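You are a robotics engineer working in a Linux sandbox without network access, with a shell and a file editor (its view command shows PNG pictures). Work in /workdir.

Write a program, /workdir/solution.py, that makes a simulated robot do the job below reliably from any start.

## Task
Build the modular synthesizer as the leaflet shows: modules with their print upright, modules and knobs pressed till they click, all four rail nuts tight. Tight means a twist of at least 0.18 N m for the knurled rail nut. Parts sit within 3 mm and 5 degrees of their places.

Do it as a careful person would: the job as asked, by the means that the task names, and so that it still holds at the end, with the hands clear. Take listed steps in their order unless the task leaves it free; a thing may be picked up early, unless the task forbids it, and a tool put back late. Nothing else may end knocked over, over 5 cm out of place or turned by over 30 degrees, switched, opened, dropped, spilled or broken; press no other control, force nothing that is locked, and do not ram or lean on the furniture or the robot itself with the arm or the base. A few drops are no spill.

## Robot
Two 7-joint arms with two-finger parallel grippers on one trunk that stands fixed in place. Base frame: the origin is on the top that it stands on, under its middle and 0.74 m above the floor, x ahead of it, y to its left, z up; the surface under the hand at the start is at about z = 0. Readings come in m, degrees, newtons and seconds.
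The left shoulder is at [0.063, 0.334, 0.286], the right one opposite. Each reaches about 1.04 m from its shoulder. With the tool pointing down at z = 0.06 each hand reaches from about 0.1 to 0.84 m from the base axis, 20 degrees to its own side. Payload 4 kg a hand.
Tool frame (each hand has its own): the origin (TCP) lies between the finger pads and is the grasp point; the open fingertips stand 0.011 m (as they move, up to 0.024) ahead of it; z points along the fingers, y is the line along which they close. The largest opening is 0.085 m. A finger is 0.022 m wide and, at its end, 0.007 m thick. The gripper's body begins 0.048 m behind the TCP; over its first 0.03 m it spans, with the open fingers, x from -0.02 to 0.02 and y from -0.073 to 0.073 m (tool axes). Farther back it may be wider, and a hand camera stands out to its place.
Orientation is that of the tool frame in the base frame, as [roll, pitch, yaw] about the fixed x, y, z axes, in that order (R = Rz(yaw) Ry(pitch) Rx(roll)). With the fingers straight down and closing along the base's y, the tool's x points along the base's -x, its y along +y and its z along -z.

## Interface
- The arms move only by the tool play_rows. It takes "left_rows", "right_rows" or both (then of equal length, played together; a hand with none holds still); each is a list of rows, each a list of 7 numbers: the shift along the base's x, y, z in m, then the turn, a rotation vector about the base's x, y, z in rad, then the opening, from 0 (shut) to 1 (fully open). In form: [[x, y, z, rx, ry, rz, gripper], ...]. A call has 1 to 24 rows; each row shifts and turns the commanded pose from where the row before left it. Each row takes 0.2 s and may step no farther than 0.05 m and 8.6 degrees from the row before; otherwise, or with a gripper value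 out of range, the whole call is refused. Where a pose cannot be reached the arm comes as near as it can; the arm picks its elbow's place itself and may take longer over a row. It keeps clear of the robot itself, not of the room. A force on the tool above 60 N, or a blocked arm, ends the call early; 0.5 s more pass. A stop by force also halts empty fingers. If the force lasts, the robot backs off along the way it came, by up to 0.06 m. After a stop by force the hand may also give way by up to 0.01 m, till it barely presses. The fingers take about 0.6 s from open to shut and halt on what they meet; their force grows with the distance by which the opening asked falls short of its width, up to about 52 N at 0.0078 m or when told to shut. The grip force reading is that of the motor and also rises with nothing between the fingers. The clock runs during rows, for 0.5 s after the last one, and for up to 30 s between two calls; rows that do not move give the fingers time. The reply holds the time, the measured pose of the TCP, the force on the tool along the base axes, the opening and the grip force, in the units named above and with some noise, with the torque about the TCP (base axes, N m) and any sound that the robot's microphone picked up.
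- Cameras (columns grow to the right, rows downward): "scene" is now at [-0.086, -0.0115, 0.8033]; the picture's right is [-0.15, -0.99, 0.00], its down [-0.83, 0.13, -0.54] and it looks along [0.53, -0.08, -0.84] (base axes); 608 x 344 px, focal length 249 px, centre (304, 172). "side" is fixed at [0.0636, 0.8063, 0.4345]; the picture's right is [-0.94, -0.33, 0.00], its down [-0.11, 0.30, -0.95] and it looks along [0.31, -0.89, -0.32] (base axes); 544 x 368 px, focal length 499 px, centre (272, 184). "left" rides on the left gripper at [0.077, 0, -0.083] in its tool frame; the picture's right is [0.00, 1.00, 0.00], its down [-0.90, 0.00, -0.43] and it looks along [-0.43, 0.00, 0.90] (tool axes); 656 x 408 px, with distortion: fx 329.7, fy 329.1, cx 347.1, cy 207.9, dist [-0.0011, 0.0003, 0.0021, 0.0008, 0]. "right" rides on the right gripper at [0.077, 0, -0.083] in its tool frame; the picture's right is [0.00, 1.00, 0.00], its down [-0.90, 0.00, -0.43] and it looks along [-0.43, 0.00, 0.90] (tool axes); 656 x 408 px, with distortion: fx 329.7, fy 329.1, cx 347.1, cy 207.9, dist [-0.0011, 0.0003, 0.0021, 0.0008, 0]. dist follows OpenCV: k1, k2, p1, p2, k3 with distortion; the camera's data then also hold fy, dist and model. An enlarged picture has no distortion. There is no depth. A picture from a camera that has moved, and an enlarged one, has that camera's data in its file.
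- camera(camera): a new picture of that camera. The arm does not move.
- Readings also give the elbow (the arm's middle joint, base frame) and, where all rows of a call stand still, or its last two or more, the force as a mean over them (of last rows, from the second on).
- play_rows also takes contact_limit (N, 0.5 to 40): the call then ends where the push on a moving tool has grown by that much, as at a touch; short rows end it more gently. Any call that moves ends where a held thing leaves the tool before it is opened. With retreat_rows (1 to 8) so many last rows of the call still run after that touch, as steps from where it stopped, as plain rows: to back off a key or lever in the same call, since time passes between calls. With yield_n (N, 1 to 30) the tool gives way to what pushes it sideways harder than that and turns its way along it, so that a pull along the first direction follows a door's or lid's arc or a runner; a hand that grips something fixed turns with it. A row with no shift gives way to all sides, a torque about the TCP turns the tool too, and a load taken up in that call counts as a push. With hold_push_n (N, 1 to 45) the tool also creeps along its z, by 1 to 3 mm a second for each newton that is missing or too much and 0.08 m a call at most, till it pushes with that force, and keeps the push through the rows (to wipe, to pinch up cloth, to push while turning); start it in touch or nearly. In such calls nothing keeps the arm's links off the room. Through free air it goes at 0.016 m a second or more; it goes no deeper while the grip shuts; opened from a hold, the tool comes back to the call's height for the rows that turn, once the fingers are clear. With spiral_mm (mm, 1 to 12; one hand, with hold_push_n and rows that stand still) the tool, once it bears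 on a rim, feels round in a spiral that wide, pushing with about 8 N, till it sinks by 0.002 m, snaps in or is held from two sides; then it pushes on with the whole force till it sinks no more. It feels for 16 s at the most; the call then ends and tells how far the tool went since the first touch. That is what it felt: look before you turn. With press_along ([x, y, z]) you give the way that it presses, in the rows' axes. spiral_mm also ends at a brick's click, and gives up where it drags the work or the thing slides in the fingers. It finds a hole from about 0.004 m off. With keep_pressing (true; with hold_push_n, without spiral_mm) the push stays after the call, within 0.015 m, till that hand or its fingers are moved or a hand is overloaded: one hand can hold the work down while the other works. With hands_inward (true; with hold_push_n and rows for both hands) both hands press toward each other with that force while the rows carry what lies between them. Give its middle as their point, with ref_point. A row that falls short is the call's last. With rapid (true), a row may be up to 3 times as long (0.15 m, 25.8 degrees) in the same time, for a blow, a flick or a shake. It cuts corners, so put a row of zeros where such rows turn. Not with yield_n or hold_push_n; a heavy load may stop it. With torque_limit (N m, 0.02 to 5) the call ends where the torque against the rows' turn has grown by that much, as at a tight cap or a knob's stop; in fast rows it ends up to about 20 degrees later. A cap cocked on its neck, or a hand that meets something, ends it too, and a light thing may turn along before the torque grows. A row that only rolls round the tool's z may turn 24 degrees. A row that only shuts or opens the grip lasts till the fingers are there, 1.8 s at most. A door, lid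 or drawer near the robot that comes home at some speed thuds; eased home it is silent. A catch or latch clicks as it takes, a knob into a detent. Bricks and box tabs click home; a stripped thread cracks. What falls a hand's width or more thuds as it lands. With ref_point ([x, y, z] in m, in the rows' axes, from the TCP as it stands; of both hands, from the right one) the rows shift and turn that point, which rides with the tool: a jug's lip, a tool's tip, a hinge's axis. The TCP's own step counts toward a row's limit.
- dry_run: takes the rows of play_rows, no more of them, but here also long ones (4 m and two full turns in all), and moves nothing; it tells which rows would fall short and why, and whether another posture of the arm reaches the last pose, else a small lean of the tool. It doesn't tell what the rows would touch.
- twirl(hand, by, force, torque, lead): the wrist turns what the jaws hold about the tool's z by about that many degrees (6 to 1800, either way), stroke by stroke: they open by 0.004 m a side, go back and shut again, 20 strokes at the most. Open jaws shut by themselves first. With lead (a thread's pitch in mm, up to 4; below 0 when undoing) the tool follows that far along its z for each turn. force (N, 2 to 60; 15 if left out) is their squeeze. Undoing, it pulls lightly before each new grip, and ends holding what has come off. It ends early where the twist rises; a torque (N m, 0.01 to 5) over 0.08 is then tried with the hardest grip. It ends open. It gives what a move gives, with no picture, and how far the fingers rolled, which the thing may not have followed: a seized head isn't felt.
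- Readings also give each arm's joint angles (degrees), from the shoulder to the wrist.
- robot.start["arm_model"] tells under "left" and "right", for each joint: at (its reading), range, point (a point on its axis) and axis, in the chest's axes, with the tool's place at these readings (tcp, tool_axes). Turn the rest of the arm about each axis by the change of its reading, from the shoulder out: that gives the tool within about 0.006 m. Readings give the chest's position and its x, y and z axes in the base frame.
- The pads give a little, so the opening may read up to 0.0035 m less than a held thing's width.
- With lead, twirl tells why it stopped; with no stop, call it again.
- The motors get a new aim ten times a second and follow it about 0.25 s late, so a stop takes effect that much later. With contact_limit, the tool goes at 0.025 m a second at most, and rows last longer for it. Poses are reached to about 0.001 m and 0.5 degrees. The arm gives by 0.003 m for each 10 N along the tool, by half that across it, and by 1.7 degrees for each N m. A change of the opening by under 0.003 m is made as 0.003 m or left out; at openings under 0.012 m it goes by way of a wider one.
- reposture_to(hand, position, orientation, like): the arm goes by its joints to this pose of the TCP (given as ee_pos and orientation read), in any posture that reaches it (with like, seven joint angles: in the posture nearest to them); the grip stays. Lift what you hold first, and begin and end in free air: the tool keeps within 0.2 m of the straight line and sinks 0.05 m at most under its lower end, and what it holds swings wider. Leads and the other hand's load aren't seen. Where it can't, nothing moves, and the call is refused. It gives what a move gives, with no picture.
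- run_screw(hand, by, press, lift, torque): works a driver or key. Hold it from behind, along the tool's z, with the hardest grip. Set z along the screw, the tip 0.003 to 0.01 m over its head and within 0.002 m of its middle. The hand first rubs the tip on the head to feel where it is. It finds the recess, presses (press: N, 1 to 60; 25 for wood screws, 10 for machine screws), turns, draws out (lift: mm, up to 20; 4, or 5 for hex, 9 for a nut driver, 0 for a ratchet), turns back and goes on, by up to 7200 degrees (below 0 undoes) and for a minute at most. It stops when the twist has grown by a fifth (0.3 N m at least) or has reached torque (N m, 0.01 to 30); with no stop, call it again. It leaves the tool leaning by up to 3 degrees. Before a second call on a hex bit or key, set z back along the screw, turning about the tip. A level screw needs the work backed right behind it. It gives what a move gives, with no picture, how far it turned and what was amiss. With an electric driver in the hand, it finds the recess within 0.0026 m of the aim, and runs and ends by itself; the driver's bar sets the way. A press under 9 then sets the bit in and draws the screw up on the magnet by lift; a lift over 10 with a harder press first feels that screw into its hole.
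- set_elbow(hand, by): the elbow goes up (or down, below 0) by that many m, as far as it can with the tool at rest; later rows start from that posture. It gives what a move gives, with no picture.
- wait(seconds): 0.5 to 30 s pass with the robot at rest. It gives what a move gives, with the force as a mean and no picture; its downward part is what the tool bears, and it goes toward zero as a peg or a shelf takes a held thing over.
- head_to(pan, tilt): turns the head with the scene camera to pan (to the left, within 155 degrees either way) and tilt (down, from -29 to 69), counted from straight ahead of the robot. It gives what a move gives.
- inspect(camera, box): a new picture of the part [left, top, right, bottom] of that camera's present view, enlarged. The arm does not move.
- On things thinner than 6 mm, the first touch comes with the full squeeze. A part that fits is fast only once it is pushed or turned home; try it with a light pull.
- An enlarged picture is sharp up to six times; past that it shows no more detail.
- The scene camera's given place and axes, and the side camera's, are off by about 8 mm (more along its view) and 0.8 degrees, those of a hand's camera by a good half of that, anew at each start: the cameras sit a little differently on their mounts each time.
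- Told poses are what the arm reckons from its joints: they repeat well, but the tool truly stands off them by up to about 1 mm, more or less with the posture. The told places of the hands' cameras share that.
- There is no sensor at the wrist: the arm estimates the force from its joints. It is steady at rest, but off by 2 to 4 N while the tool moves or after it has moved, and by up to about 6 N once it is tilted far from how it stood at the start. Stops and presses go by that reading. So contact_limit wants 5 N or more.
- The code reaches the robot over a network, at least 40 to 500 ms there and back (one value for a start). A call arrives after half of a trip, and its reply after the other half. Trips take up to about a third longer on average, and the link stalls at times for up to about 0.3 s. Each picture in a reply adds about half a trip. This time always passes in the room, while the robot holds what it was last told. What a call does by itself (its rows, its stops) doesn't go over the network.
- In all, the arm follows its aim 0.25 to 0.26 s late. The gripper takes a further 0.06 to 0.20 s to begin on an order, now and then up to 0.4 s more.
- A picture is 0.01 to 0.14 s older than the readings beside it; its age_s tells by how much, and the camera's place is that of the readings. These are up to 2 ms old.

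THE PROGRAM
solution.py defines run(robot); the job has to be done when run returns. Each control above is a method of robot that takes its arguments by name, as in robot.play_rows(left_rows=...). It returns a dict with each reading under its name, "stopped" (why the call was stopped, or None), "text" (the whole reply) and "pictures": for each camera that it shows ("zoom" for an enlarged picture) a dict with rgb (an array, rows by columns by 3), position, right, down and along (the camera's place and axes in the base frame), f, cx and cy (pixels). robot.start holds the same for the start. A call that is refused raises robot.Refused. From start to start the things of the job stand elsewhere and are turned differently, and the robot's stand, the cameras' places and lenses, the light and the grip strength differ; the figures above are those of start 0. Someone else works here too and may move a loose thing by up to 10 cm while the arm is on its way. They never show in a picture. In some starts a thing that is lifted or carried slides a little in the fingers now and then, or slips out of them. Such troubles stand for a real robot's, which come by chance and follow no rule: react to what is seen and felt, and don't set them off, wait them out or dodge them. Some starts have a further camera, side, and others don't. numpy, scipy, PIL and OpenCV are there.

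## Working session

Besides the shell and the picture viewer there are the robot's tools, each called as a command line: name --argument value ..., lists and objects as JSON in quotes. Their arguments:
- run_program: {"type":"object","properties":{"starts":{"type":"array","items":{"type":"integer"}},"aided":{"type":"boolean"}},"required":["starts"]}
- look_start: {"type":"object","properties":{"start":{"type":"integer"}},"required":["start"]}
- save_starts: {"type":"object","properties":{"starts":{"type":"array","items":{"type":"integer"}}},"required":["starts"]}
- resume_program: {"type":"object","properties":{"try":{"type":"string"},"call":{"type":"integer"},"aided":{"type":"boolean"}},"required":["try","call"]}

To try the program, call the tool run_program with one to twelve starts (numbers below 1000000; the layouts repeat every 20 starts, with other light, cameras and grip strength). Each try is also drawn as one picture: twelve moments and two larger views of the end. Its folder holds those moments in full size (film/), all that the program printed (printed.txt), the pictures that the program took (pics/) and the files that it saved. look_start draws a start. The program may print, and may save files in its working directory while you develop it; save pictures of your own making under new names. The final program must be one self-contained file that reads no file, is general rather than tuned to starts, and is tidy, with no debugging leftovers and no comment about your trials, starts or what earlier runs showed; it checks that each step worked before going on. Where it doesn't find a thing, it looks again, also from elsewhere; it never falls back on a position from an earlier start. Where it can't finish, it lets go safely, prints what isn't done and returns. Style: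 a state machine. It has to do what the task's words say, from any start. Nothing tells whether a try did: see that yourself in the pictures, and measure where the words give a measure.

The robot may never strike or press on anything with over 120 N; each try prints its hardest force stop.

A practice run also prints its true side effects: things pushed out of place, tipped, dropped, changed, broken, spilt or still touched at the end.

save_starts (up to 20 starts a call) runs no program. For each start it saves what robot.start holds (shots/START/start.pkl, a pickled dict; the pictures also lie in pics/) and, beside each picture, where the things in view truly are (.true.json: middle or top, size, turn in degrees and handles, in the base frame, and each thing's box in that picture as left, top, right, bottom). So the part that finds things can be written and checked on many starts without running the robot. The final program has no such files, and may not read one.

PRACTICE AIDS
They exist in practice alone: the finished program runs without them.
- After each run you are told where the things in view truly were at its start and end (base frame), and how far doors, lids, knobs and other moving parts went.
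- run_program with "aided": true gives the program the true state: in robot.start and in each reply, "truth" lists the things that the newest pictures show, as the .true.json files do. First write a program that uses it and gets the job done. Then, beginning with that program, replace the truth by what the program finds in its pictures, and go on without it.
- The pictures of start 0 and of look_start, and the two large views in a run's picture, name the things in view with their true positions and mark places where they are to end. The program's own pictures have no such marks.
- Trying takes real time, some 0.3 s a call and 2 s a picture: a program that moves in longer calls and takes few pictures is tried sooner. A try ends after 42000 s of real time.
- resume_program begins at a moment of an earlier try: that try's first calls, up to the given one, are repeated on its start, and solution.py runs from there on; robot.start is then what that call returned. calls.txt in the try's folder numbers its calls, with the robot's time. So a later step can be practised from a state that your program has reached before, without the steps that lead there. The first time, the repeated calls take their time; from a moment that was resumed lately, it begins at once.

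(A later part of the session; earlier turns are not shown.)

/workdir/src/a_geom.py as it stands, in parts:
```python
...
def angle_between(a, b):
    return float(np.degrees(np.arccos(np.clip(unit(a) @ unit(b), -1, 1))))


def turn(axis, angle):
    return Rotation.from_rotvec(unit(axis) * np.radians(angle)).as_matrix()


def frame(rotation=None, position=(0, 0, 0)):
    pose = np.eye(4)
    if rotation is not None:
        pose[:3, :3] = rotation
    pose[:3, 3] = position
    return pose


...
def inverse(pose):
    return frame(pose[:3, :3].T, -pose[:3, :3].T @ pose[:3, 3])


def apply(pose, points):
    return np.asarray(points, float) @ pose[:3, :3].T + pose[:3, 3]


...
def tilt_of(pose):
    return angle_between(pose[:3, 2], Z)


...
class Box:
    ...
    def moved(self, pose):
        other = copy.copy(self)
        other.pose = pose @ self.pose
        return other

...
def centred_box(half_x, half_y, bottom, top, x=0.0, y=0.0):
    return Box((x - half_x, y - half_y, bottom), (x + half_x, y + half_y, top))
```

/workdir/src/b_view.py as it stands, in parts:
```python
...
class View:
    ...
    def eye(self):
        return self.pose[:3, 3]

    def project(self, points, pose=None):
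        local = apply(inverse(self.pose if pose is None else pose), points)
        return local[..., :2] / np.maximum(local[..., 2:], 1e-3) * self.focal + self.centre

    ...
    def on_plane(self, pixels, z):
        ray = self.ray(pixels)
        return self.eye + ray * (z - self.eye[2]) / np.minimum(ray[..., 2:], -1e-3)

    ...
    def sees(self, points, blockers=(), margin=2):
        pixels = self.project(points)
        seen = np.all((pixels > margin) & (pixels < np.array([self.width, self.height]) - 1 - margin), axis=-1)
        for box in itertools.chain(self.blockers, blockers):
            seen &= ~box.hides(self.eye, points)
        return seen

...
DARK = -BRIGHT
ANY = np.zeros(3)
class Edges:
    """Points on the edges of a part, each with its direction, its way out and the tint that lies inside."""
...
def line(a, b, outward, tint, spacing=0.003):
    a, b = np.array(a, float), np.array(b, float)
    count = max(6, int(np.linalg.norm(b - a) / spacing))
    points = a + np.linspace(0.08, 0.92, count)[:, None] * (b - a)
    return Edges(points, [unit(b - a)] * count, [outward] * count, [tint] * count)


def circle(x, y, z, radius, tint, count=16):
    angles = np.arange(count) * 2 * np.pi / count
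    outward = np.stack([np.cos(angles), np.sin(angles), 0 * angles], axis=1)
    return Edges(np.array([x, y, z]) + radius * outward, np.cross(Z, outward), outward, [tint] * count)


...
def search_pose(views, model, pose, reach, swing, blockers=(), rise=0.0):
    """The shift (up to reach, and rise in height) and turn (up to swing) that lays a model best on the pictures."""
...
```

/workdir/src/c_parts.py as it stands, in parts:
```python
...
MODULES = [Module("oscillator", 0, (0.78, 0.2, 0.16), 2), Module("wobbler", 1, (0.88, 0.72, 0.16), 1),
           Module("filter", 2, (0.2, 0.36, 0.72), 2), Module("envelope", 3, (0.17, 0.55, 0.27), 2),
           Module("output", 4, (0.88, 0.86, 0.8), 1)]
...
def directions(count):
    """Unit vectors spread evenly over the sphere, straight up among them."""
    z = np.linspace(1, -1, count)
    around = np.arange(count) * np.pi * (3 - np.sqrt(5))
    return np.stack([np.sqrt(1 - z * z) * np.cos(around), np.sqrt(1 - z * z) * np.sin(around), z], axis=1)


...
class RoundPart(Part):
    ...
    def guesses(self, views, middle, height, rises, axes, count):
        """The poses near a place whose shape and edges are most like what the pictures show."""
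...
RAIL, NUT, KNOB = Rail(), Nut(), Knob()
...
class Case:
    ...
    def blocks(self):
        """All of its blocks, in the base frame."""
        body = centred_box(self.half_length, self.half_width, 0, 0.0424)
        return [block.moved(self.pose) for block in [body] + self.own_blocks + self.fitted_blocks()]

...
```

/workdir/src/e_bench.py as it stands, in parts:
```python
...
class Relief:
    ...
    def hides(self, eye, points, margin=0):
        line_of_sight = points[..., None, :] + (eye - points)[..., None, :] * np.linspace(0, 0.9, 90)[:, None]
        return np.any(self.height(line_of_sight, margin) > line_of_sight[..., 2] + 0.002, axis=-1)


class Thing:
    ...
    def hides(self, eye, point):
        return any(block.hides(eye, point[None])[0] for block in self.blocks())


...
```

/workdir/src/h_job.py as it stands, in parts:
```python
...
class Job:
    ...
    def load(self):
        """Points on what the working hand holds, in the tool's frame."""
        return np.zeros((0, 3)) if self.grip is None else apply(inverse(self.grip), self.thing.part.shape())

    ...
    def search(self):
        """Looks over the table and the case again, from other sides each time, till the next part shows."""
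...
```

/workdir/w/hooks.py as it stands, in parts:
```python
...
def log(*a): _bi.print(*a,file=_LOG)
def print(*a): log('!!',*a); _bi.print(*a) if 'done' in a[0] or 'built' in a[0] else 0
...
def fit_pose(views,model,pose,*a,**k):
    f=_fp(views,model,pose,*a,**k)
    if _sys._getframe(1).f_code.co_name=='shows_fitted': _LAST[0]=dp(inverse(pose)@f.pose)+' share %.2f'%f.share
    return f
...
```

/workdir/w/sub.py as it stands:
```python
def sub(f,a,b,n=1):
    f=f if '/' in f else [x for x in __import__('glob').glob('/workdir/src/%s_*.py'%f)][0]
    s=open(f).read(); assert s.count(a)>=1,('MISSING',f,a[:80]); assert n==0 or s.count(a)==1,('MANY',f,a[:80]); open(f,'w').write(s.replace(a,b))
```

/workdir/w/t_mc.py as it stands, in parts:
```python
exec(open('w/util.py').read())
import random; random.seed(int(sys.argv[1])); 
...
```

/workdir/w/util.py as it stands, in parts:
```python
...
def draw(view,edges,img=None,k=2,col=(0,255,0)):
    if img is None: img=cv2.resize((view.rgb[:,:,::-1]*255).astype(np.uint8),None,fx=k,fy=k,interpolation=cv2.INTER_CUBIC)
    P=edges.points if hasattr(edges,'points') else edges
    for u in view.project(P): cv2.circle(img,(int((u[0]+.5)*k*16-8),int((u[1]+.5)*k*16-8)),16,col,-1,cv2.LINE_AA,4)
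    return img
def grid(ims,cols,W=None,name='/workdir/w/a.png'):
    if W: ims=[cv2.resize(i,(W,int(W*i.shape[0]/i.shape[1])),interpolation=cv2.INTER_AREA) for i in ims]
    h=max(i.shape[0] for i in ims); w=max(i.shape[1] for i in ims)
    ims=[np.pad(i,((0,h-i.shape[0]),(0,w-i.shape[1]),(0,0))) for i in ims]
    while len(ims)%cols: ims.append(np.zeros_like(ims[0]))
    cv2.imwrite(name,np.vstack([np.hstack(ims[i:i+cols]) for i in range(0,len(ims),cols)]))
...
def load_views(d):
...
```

View /workdir/w/a.png

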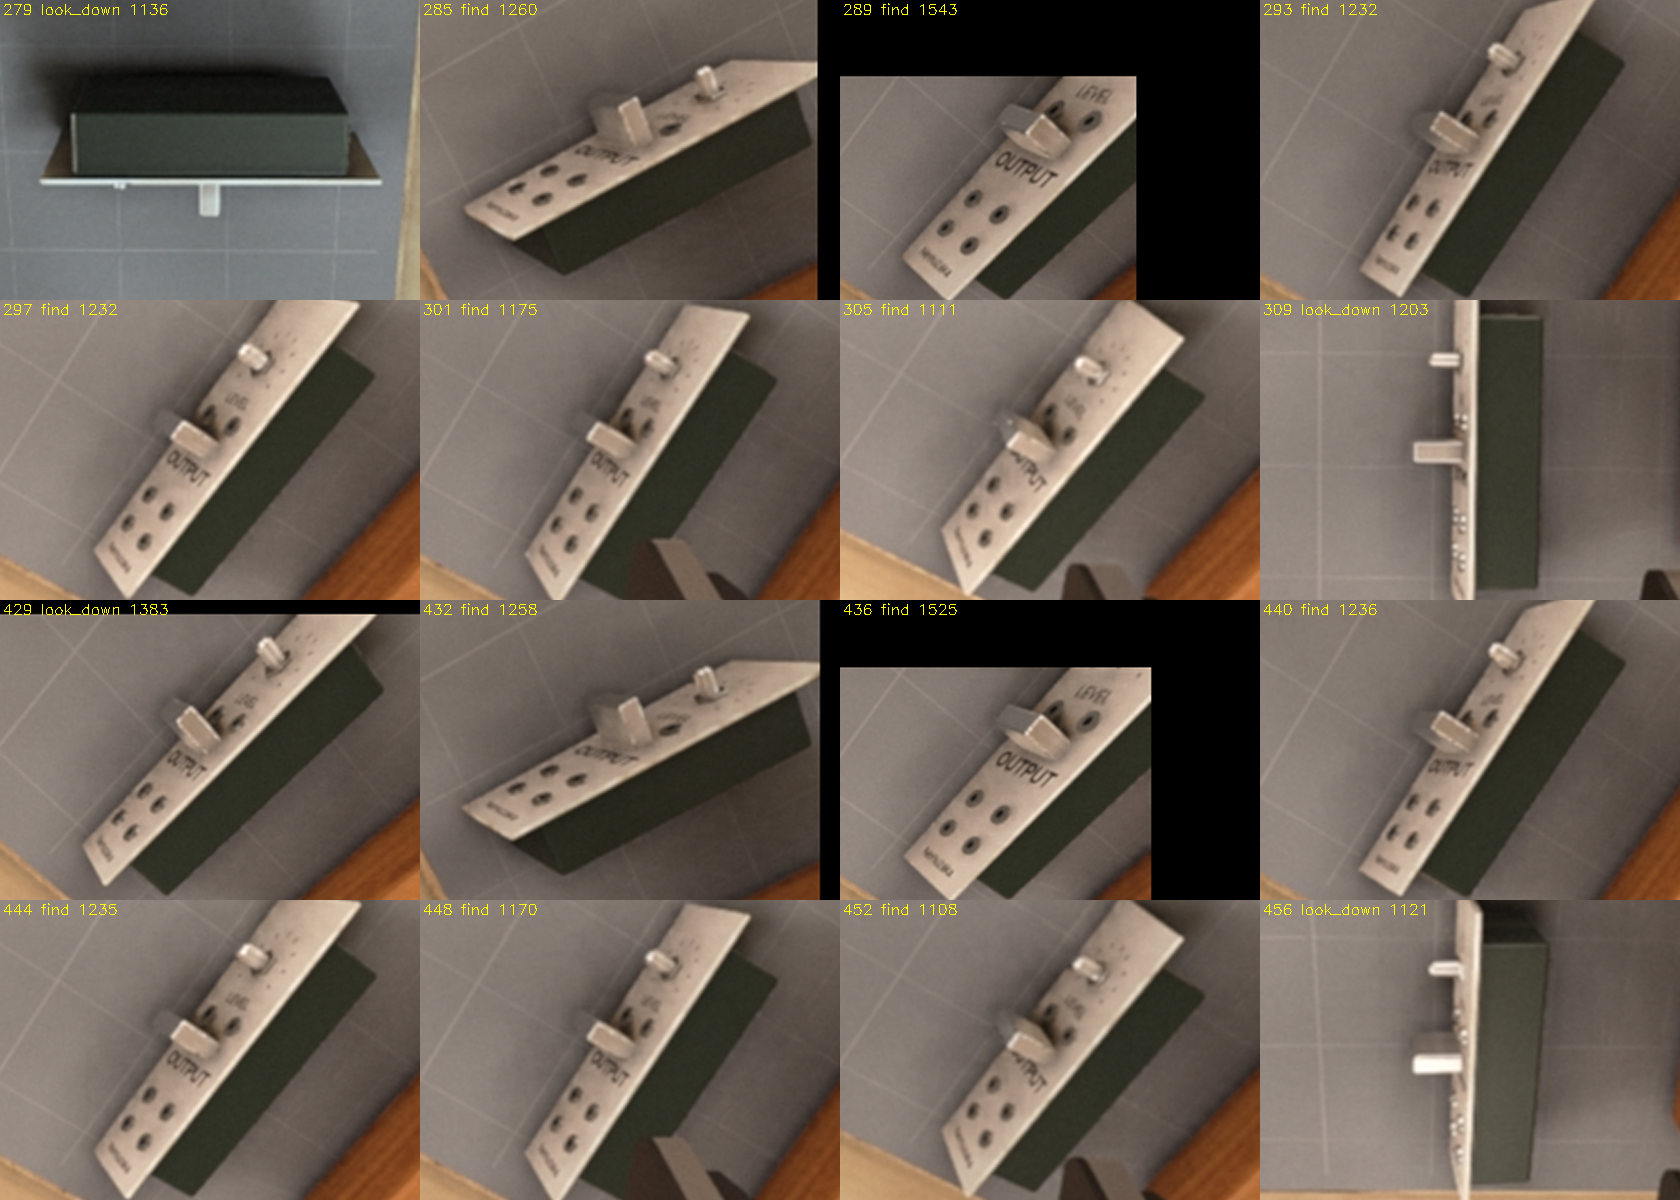

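```bash
cd /workdir && cp -r src bak/src6b && cat w/sub.py && cat > w/e.py <<'E'
from sub import sub
sub('b','''class Trace:''','''def silhouette(box, eye, tint, spacing=0.004):
    """The edges of a box that part a face which the eye sees from one which it does not."""
    edges, ends = Edges(), (box.low, box.high)
    for along, sides in itertools.product(range(3), itertools.product((0, 1), repeat=2)):
        across = [axis for axis in range(3) if axis != along]
        a, b, outward = box.low.copy(), box.high.copy(), np.zeros(3)
        for axis, side in zip(across, sides):
            a[axis] = b[axis] = ends[side][axis]
            outward[axis] = 2 * side - 1
        if np.prod(((eye - a) * outward)[across]) < 0:
            edges += line(a, b, outward, tint, spacing)
    return edges


class Trace:''')
E
(cd w && python e.py); cat > w/t_a.py <<'E'
exec(open('w/util.py').read())
V=load_views('runs/023_start76')
P=np.array([.321,.108,.033]); M=MODULES[4]
vs=[v for n,v in V.items() if n>=279 and v.sees(P[None],margin=60)[0] and v.meta['hand']=='left']
print([v.n for v in vs])
def mk(bx,by,bz):
    body=centred_box(M.half-bx,by,bz,.026)
    def model(eye):
        e=silhouette(body,eye,DARK); e=e[e.points[:,2]<.0255]
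        e+=silhouette(M.blocks[1],eye,ANY)
        h=silhouette(M.blocks[2],eye,ANY); e+=h[h.points[:,2]>.029]
        if eye[2]>.07: e+=M.edges(eye)
        for b in [body]+M.blocks[1:3]: e=e[~b.hides(eye,e.points)]
        return e
    return model
best=None
for s in(1,-1):
  for h in (0,180):
    R=turn(Z,90)@turn(Y,85)@turn(Z,h) if s==1 else turn(Z,-90)@turn(Y,85)@turn(Z,h)
    pose=frame(R,P-R@np.array([0,0,.02]))
    m=mk(.003,.055,0)
    pose=search_pose(vs[:8],m,pose,.02,6)
    f=fit_pose(vs,m,pose,(.01,.01,.01,10,10,10),(),(.006,.004,.002,.001,.0006)); print(s,h,f.share,f.pose[:3,3],tilt_of(f.pose))
    if best is None or f.share>best.share: best=f
pose=best.pose
for bx in(.001,.002,.003,.004):
  for by in(.05,.051,.052,.054,.056):
    for bz in (0,.002):
      f=fit_pose(vs,mk(bx,by,bz),pose,(.01,.01,.01,10,10,10),(),(.002,.001,.0006)); print(bx,by,bz,round(f.share,3),f.pose[:3,3],round(tilt_of(f.pose),1))
pickle.dump(pose,open('w/lying.pkl','wb'))
E
python w/t_a.py
```

```text
def sub(f,a,b,n=1):
    f=f if '/' in f else [x for x in __import__('glob').glob('/workdir/src/%s_*.py'%f)][0]
    s=open(f).read(); assert s.count(a)>=1,('MISSING',f,a[:80]); assert n==0 or s.count(a)==1,('MANY',f,a[:80]); open(f,'w').write(s.replace(a,b))
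[285, 293, 297, 301, 305, 309, 429, 432, 440, 444, 448, 452, 456, 462, 470, 474, 478, 482]
1 0 0.5721673718852844 [0.3209 0.0837 0.0314] 85.15026617680343
1 180 0.7041364066940322 [0.3209 0.0838 0.0313] 85.13279375625203
-1 0 0.4038542103058232 [0.3208 0.1336 0.0313] 84.77612483655138
-1 180 0.4038542103058232 [0.3208 0.1336 0.0313] 84.77501987426939
0.001 0.05 0 0.658 [0.3209 0.0838 0.0315] 85.1
0.001 0.05 0.002 0.694 [0.3209 0.0838 0.0316] 85.1
0.001 0.051 0 0.668 [0.3209 0.0838 0.0314] 85.1
0.001 0.051 0.002 0.706 [0.3209 0.0837 0.0315] 85.1
0.001 0.052 0 0.646 [0.3209 0.0838 0.0315] 85.1
0.001 0.052 0.002 0.695 [0.3209 0.0838 0.0315] 85.1
0.001 0.054 0 0.632 [0.3209 0.0838 0.0315] 85.1
0.001 0.054 0.002 0.681 [0.3209 0.0838 0.0315] 85.1
0.001 0.056 0 0.636 [0.3209 0.0838 0.0315] 85.1
0.001 0.056 0.002 0.681 [0.3209 0.0838 0.0315] 85.1
0.002 0.05 0 0.674 [0.3209 0.0838 0.0316] 85.2
0.002 0.05 0.002 0.686 [0.3209 0.0838 0.0319] 85.1
0.002 0.051 0 0.695 [0.3209 0.0838 0.0314] 85.1
0.002 0.051 0.002 0.704 [0.3209 0.0838 0.0317] 85.1
0.002 0.052 0 0.68 [0.3209 0.0838 0.0314] 85.1
0.002 0.052 0.002 0.694 [0.3209 0.0838 0.0317] 85.1
0.002 0.054 0 0.659 [0.3209 0.0838 0.0314] 85.1
0.002 0.054 0.002 0.675 [0.3209 0.0838 0.0318] 85.1
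0.002 0.056 0 0.667 [0.3209 0.0838 0.0314] 85.1
0.002 0.056 0.002 0.676 [0.3209 0.0838 0.0318] 85.1
0.003 0.05 0 0.709 [0.3209 0.0838 0.0314] 85.1
0.003 0.05 0.002 0.636 [0.3209 0.0838 0.0317] 85.1
0.003 0.051 0 0.731 [0.3209 0.0838 0.0315] 85.2
0.003 0.051 0.002 0.661 [0.3209 0.0838 0.0317] 85.2
0.003 0.052 0 0.717 [0.3209 0.0838 0.0312] 85.1
0.003 0.052 0.002 0.645 [0.3209 0.0838 0.0315] 85.1
0.003 0.054 0 0.701 [0.3209 0.0838 0.0313] 85.1
0.003 0.054 0.002 0.626 [0.3209 0.0838 0.0316] 85.1
0.003 0.056 0 0.709 [0.3209 0.0838 0.0313] 85.1
0.003 0.056 0.002 0.628 [0.3209 0.0838 0.0316] 85.1
0.004 0.05 0 0.7 [0.3209 0.0838 0.0317] 85.2
0.004 0.05 0.002 0.633 [0.3209 0.0838 0.0316] 85.1
0.004 0.051 0 0.719 [0.3209 0.0838 0.0318] 85.2
0.004 0.051 0.002 0.652 [0.3209 0.0838 0.0317] 85.1
0.004 0.052 0 0.718 [0.3209 0.0838 0.0316] 85.1
0.004 0.052 0.002 0.654 [0.3209 0.0838 0.0315] 85.1
0.004 0.054 0 0.692 [0.3209 0.0838 0.0317] 85.1
0.004 0.054 0.002 0.625 [0.3209 0.0838 0.0316] 85.1
0.004 0.056 0 0.701 [0.3209 0.0838 0.0317] 85.2
0.004 0.056 0.002 0.627 [0.3209 0.0838 0.0316] 85.1
```

```bash
cd /workdir && cat > w/t_a.py <<'E'
exec(open('w/util.py').read())
V=load_views('runs/023_start76'); M=MODULES[4]
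pose=pickle.load(open('w/lying.pkl','rb'))
def mk(bx,by,bz):
    body=centred_box(M.half-bx,by,bz,.026)
    def model(eye):
        e=silhouette(body,eye,DARK); e=e[e.points[:,2]<.0255]
        e+=silhouette(M.blocks[1],eye,ANY)
        h=silhouette(M.blocks[2],eye,ANY); e+=h[h.points[:,2]>.029]
        if eye[2]>.07: e+=M.edges(eye)
        for b in [body]+M.blocks[1:3]: e=e[~b.hides(eye,e.points)]
        return e
    return model
m=mk(.003,.0515,0); ims=[]
P=apply(pose,(0,0,.02))
for n in (279,285,305,309,456,462):
    v=V[n]; k=4
    im=draw(v,m(apply(inverse(pose),v.eye)).moved(pose),k=k)
    u=(v.project(P)*k).astype(int); im=np.pad(im,((400,400),(400,400),(0,0)))[u[1]+50:u[1]+750,u[0]+50:u[0]+750]; ims.append(im)
grid(ims,3,560)
E
python w/t_a.py
```

```text
(no output)
```

View /workdir/w/a.png

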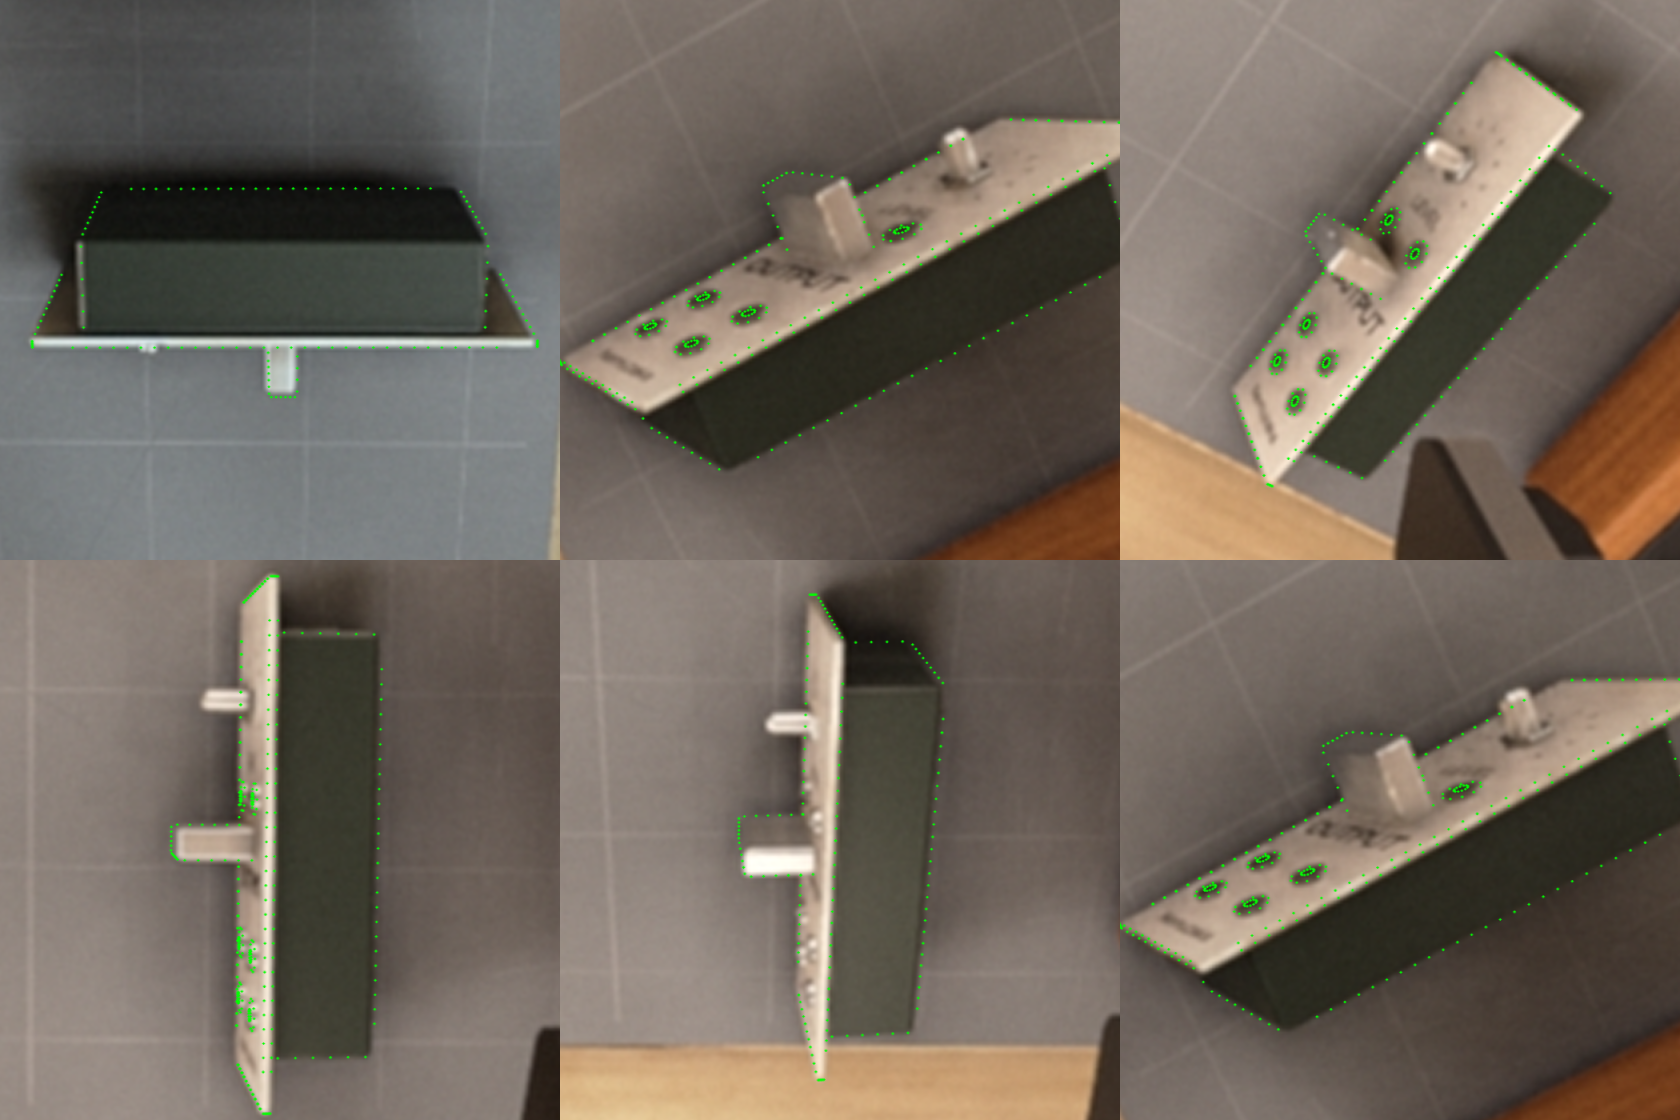

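```bash
cd /workdir && cat > w/t_b.py <<'E'
exec(open('w/util.py').read())
out=[]
for d in sorted(glob.glob('runs/023_*')+glob.glob('runs/020_*')):
    L=[l for l in open(d+'/log.txt') if re.match(r'\s+measure v\[\d+\] rail nut .* tilt 0.00',l)]
    if not L: continue
    V=load_views(d)
    for l in L:
        n=int(re.search(r'v\[(\d+)',l).group(1)); P=np.array(re.search(r'nut \[(.*?)\]',l).group(1).split(),float)/1000
        v=V[n]; r=[]
        for ax in (Z,-Z):
            (s,p),=NUT.guesses([v],P+NUT.middle,P[2]+NUT.height/2,[0],[ax],1)
            f=fit_pose([v],NUT.edges,p,(0.002,0.002,0.001,1.5,1.5,0),(),(0.003,0.002,0.001,0.0006)); r+=[s,f.share]
        out.append((r[0]+r[1]-r[2]-r[3],d[-11:],n,np.round(r,2),round(angle_between(v.eye-P,Z))))
out.sort(key=lambda o:o[0])
print(len(out))
for o in out[:14]+out[len(out)//2:len(out)//2+2]: print('%.2f'%o[0],*o[1:])
E
python w/t_b.py
```

```text
92
0.04 023_start62 607 [1.38 0.69 1.28 0.75] 0
0.33 020_start59 396 [1.38 0.69 1.23 0.52] 1
0.39 020_start68 420 [1.37 0.71 1.24 0.45] 1
0.40 020_start57 460 [1.37 0.69 1.23 0.44] 1
0.40 020_start55 458 [1.39 0.77 1.24 0.52] 0
0.41 023_start69 544 [1.38 0.56 1.2  0.33] 2
0.41 020_start68 467 [1.37 0.73 1.24 0.45] 1
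0.41 020_start68 554 [1.37 0.71 1.23 0.44] 1
0.41 023_start61 550 [1.38 0.69 1.22 0.44] 1
0.42 020_start57 506 [1.38 0.69 1.22 0.42] 1
0.43 020_start56 454 [1.38 0.71 1.22 0.44] 1
0.44 023_start60 572 [1.38 0.73 1.22 0.45] 1
0.44 020_start70 503 [1.39 0.67 1.15 0.47] 1
0.45 023_start62 541 [1.39 0.69 1.2  0.44] 1
0.53 020_start53 482 [1.39 0.83 1.23 0.45] 1
0.54 020_start67 482 [1.39 0.79 1.2  0.44] 0
```

```bash
cd /workdir && cat > w/t_b.py <<'E'
exec(open('w/util.py').read())
out=[]
for d in sorted(glob.glob('runs/023_*'))[int(sys.argv[1])::2]:
    L=[l for l in open(d+'/log.txt') if re.match(r'\s+measure v\[[\d, ]+\] (rail nut|knob) .*share (0\.[5-9]|1)',l)]
    if not L: continue
    V=load_views(d)
    for l in L:
        part=NUT if 'nut' in l else KNOB
        ns=eval(re.search(r'v(\[.*?\])',l).group(1)); P=np.array(re.search(r'[tb] \[(.*?)\]',l).group(1).split(),float)/1000
        yaw,tilt=map(float,re.search(r'yaw (\S+) tilt (\S+)',l).groups())
        if tilt<3 and part is NUT: continue
        vs=[V[n] for n in ns]
        mid=P+(turn(Z,yaw)@turn(X,tilt)@part.middle if tilt<3 else 0)
        if tilt>=3: mid=vs[0].on_plane(np.array([vs[0].width,vs[0].height])/2,P[2])
        floor=0.011 if mid[2]>.017 else 0.0
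        r=[]
        rises = sorted(np.arange(-6, 7) * 0.002, key=abs)
        for search,slack,fav in [((floor+part.height/2,[0],[Z],1),(0.002,0.002,0.001,1.5,1.5,0),.15),((floor+part.height/2,[0],[-Z],1),(0.002,0.002,0.001,1.5,1.5,0),0),
             ((floor + part.lying_height, [0], circle(0, 0, 0, 1, ANY, 48).points, 8),(0.002, 0.001, 0.002, 2, 8, 0), 0.08),((mid[2], rises, directions(200), 6), (0.003, 0.003, 0.003, 12, 12, 0), 0.0)][:2 if tilt<3 else 4]:
            r.append(max(s+fav+fit_pose(vs,part.edges,p,slack,(),(0.003,0.002,0.001,0.0006)).share for s,p in part.guesses(vs,mid,*search)))
        out.append((max(r[:1]+r[2:])-r[1],d[-11:],ns,part.name,tilt,np.round(r,2)))
out.sort(key=lambda o:o[0])
print(len(out))
for o in out[:8]+[o for o in out if o[4]<3][:3]: print('%.2f'%o[0],*o[1:])
E
(python w/t_b.py 0 > w/o0.txt & python w/t_b.py 1 > w/o1.txt; wait); cat w/o0.txt w/o1.txt
```

```text
85
0.62 023_start65 [870, 873] knob 89.06 [1.17 1.08 1.7  1.6 ]
0.68 023_start69 [944, 947] knob 90.63 [1.46 1.41 2.09 2.01]
0.72 023_start69 [973, 976] knob 89.46 [1.42 1.34 2.06 1.91]
0.73 023_start65 [894] knob 96.01 [1.16 1.11 1.84 1.81]
0.73 023_start65 [894, 897] knob 89.18 [1.24 1.24 1.98 1.92]
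0.77 023_start69 [916, 919] knob 88.09 [1.16 1.06 1.83 1.76]
0.79 023_start60 [1012, 1016] knob 89.26 [1.35 1.37 2.16 2.04]
0.80 023_start62 [512, 515] rail nut 24.24 [1.51 0.89 1.23 1.69]
0.91 023_start69 [761] knob 0.0 [2.42 1.51]
0.96 023_start65 [957] knob 0.0 [2.35 1.39]
1.00 023_start74 [1124] knob 0.0 [2.41 1.41]
81
0.42 023_start90 [908, 914] knob 95.27 [1.1  0.93 1.35 1.34]
0.57 023_start90 [908, 911] knob 89.99 [1.24 1.04 1.61 1.51]
0.64 023_start90 [908, 917] knob 90.58 [1.26 1.34 1.98 1.83]
0.67 023_start61 [876, 879] knob 92.47 [1.24 1.4  2.06 2.  ]
0.68 023_start66 [885] knob 83.3 [0.98 1.04 1.7  1.71]
0.68 023_start90 [908] knob 85.96 [1.24 1.34 1.97 2.02]
0.71 023_start66 [825, 834] knob 86.83 [0.97 0.84 1.55 1.51]
0.71 023_start90 [943, 947] knob 89.61 [1.24 1.38 2.09 2.02]
0.89 023_start66 [765] knob 0.0 [2.44 1.56]
0.97 023_start72 [745] knob 0.0 [2.36 1.39]
0.99 023_start90 [752] knob 0.0 [2.36 1.36]
```

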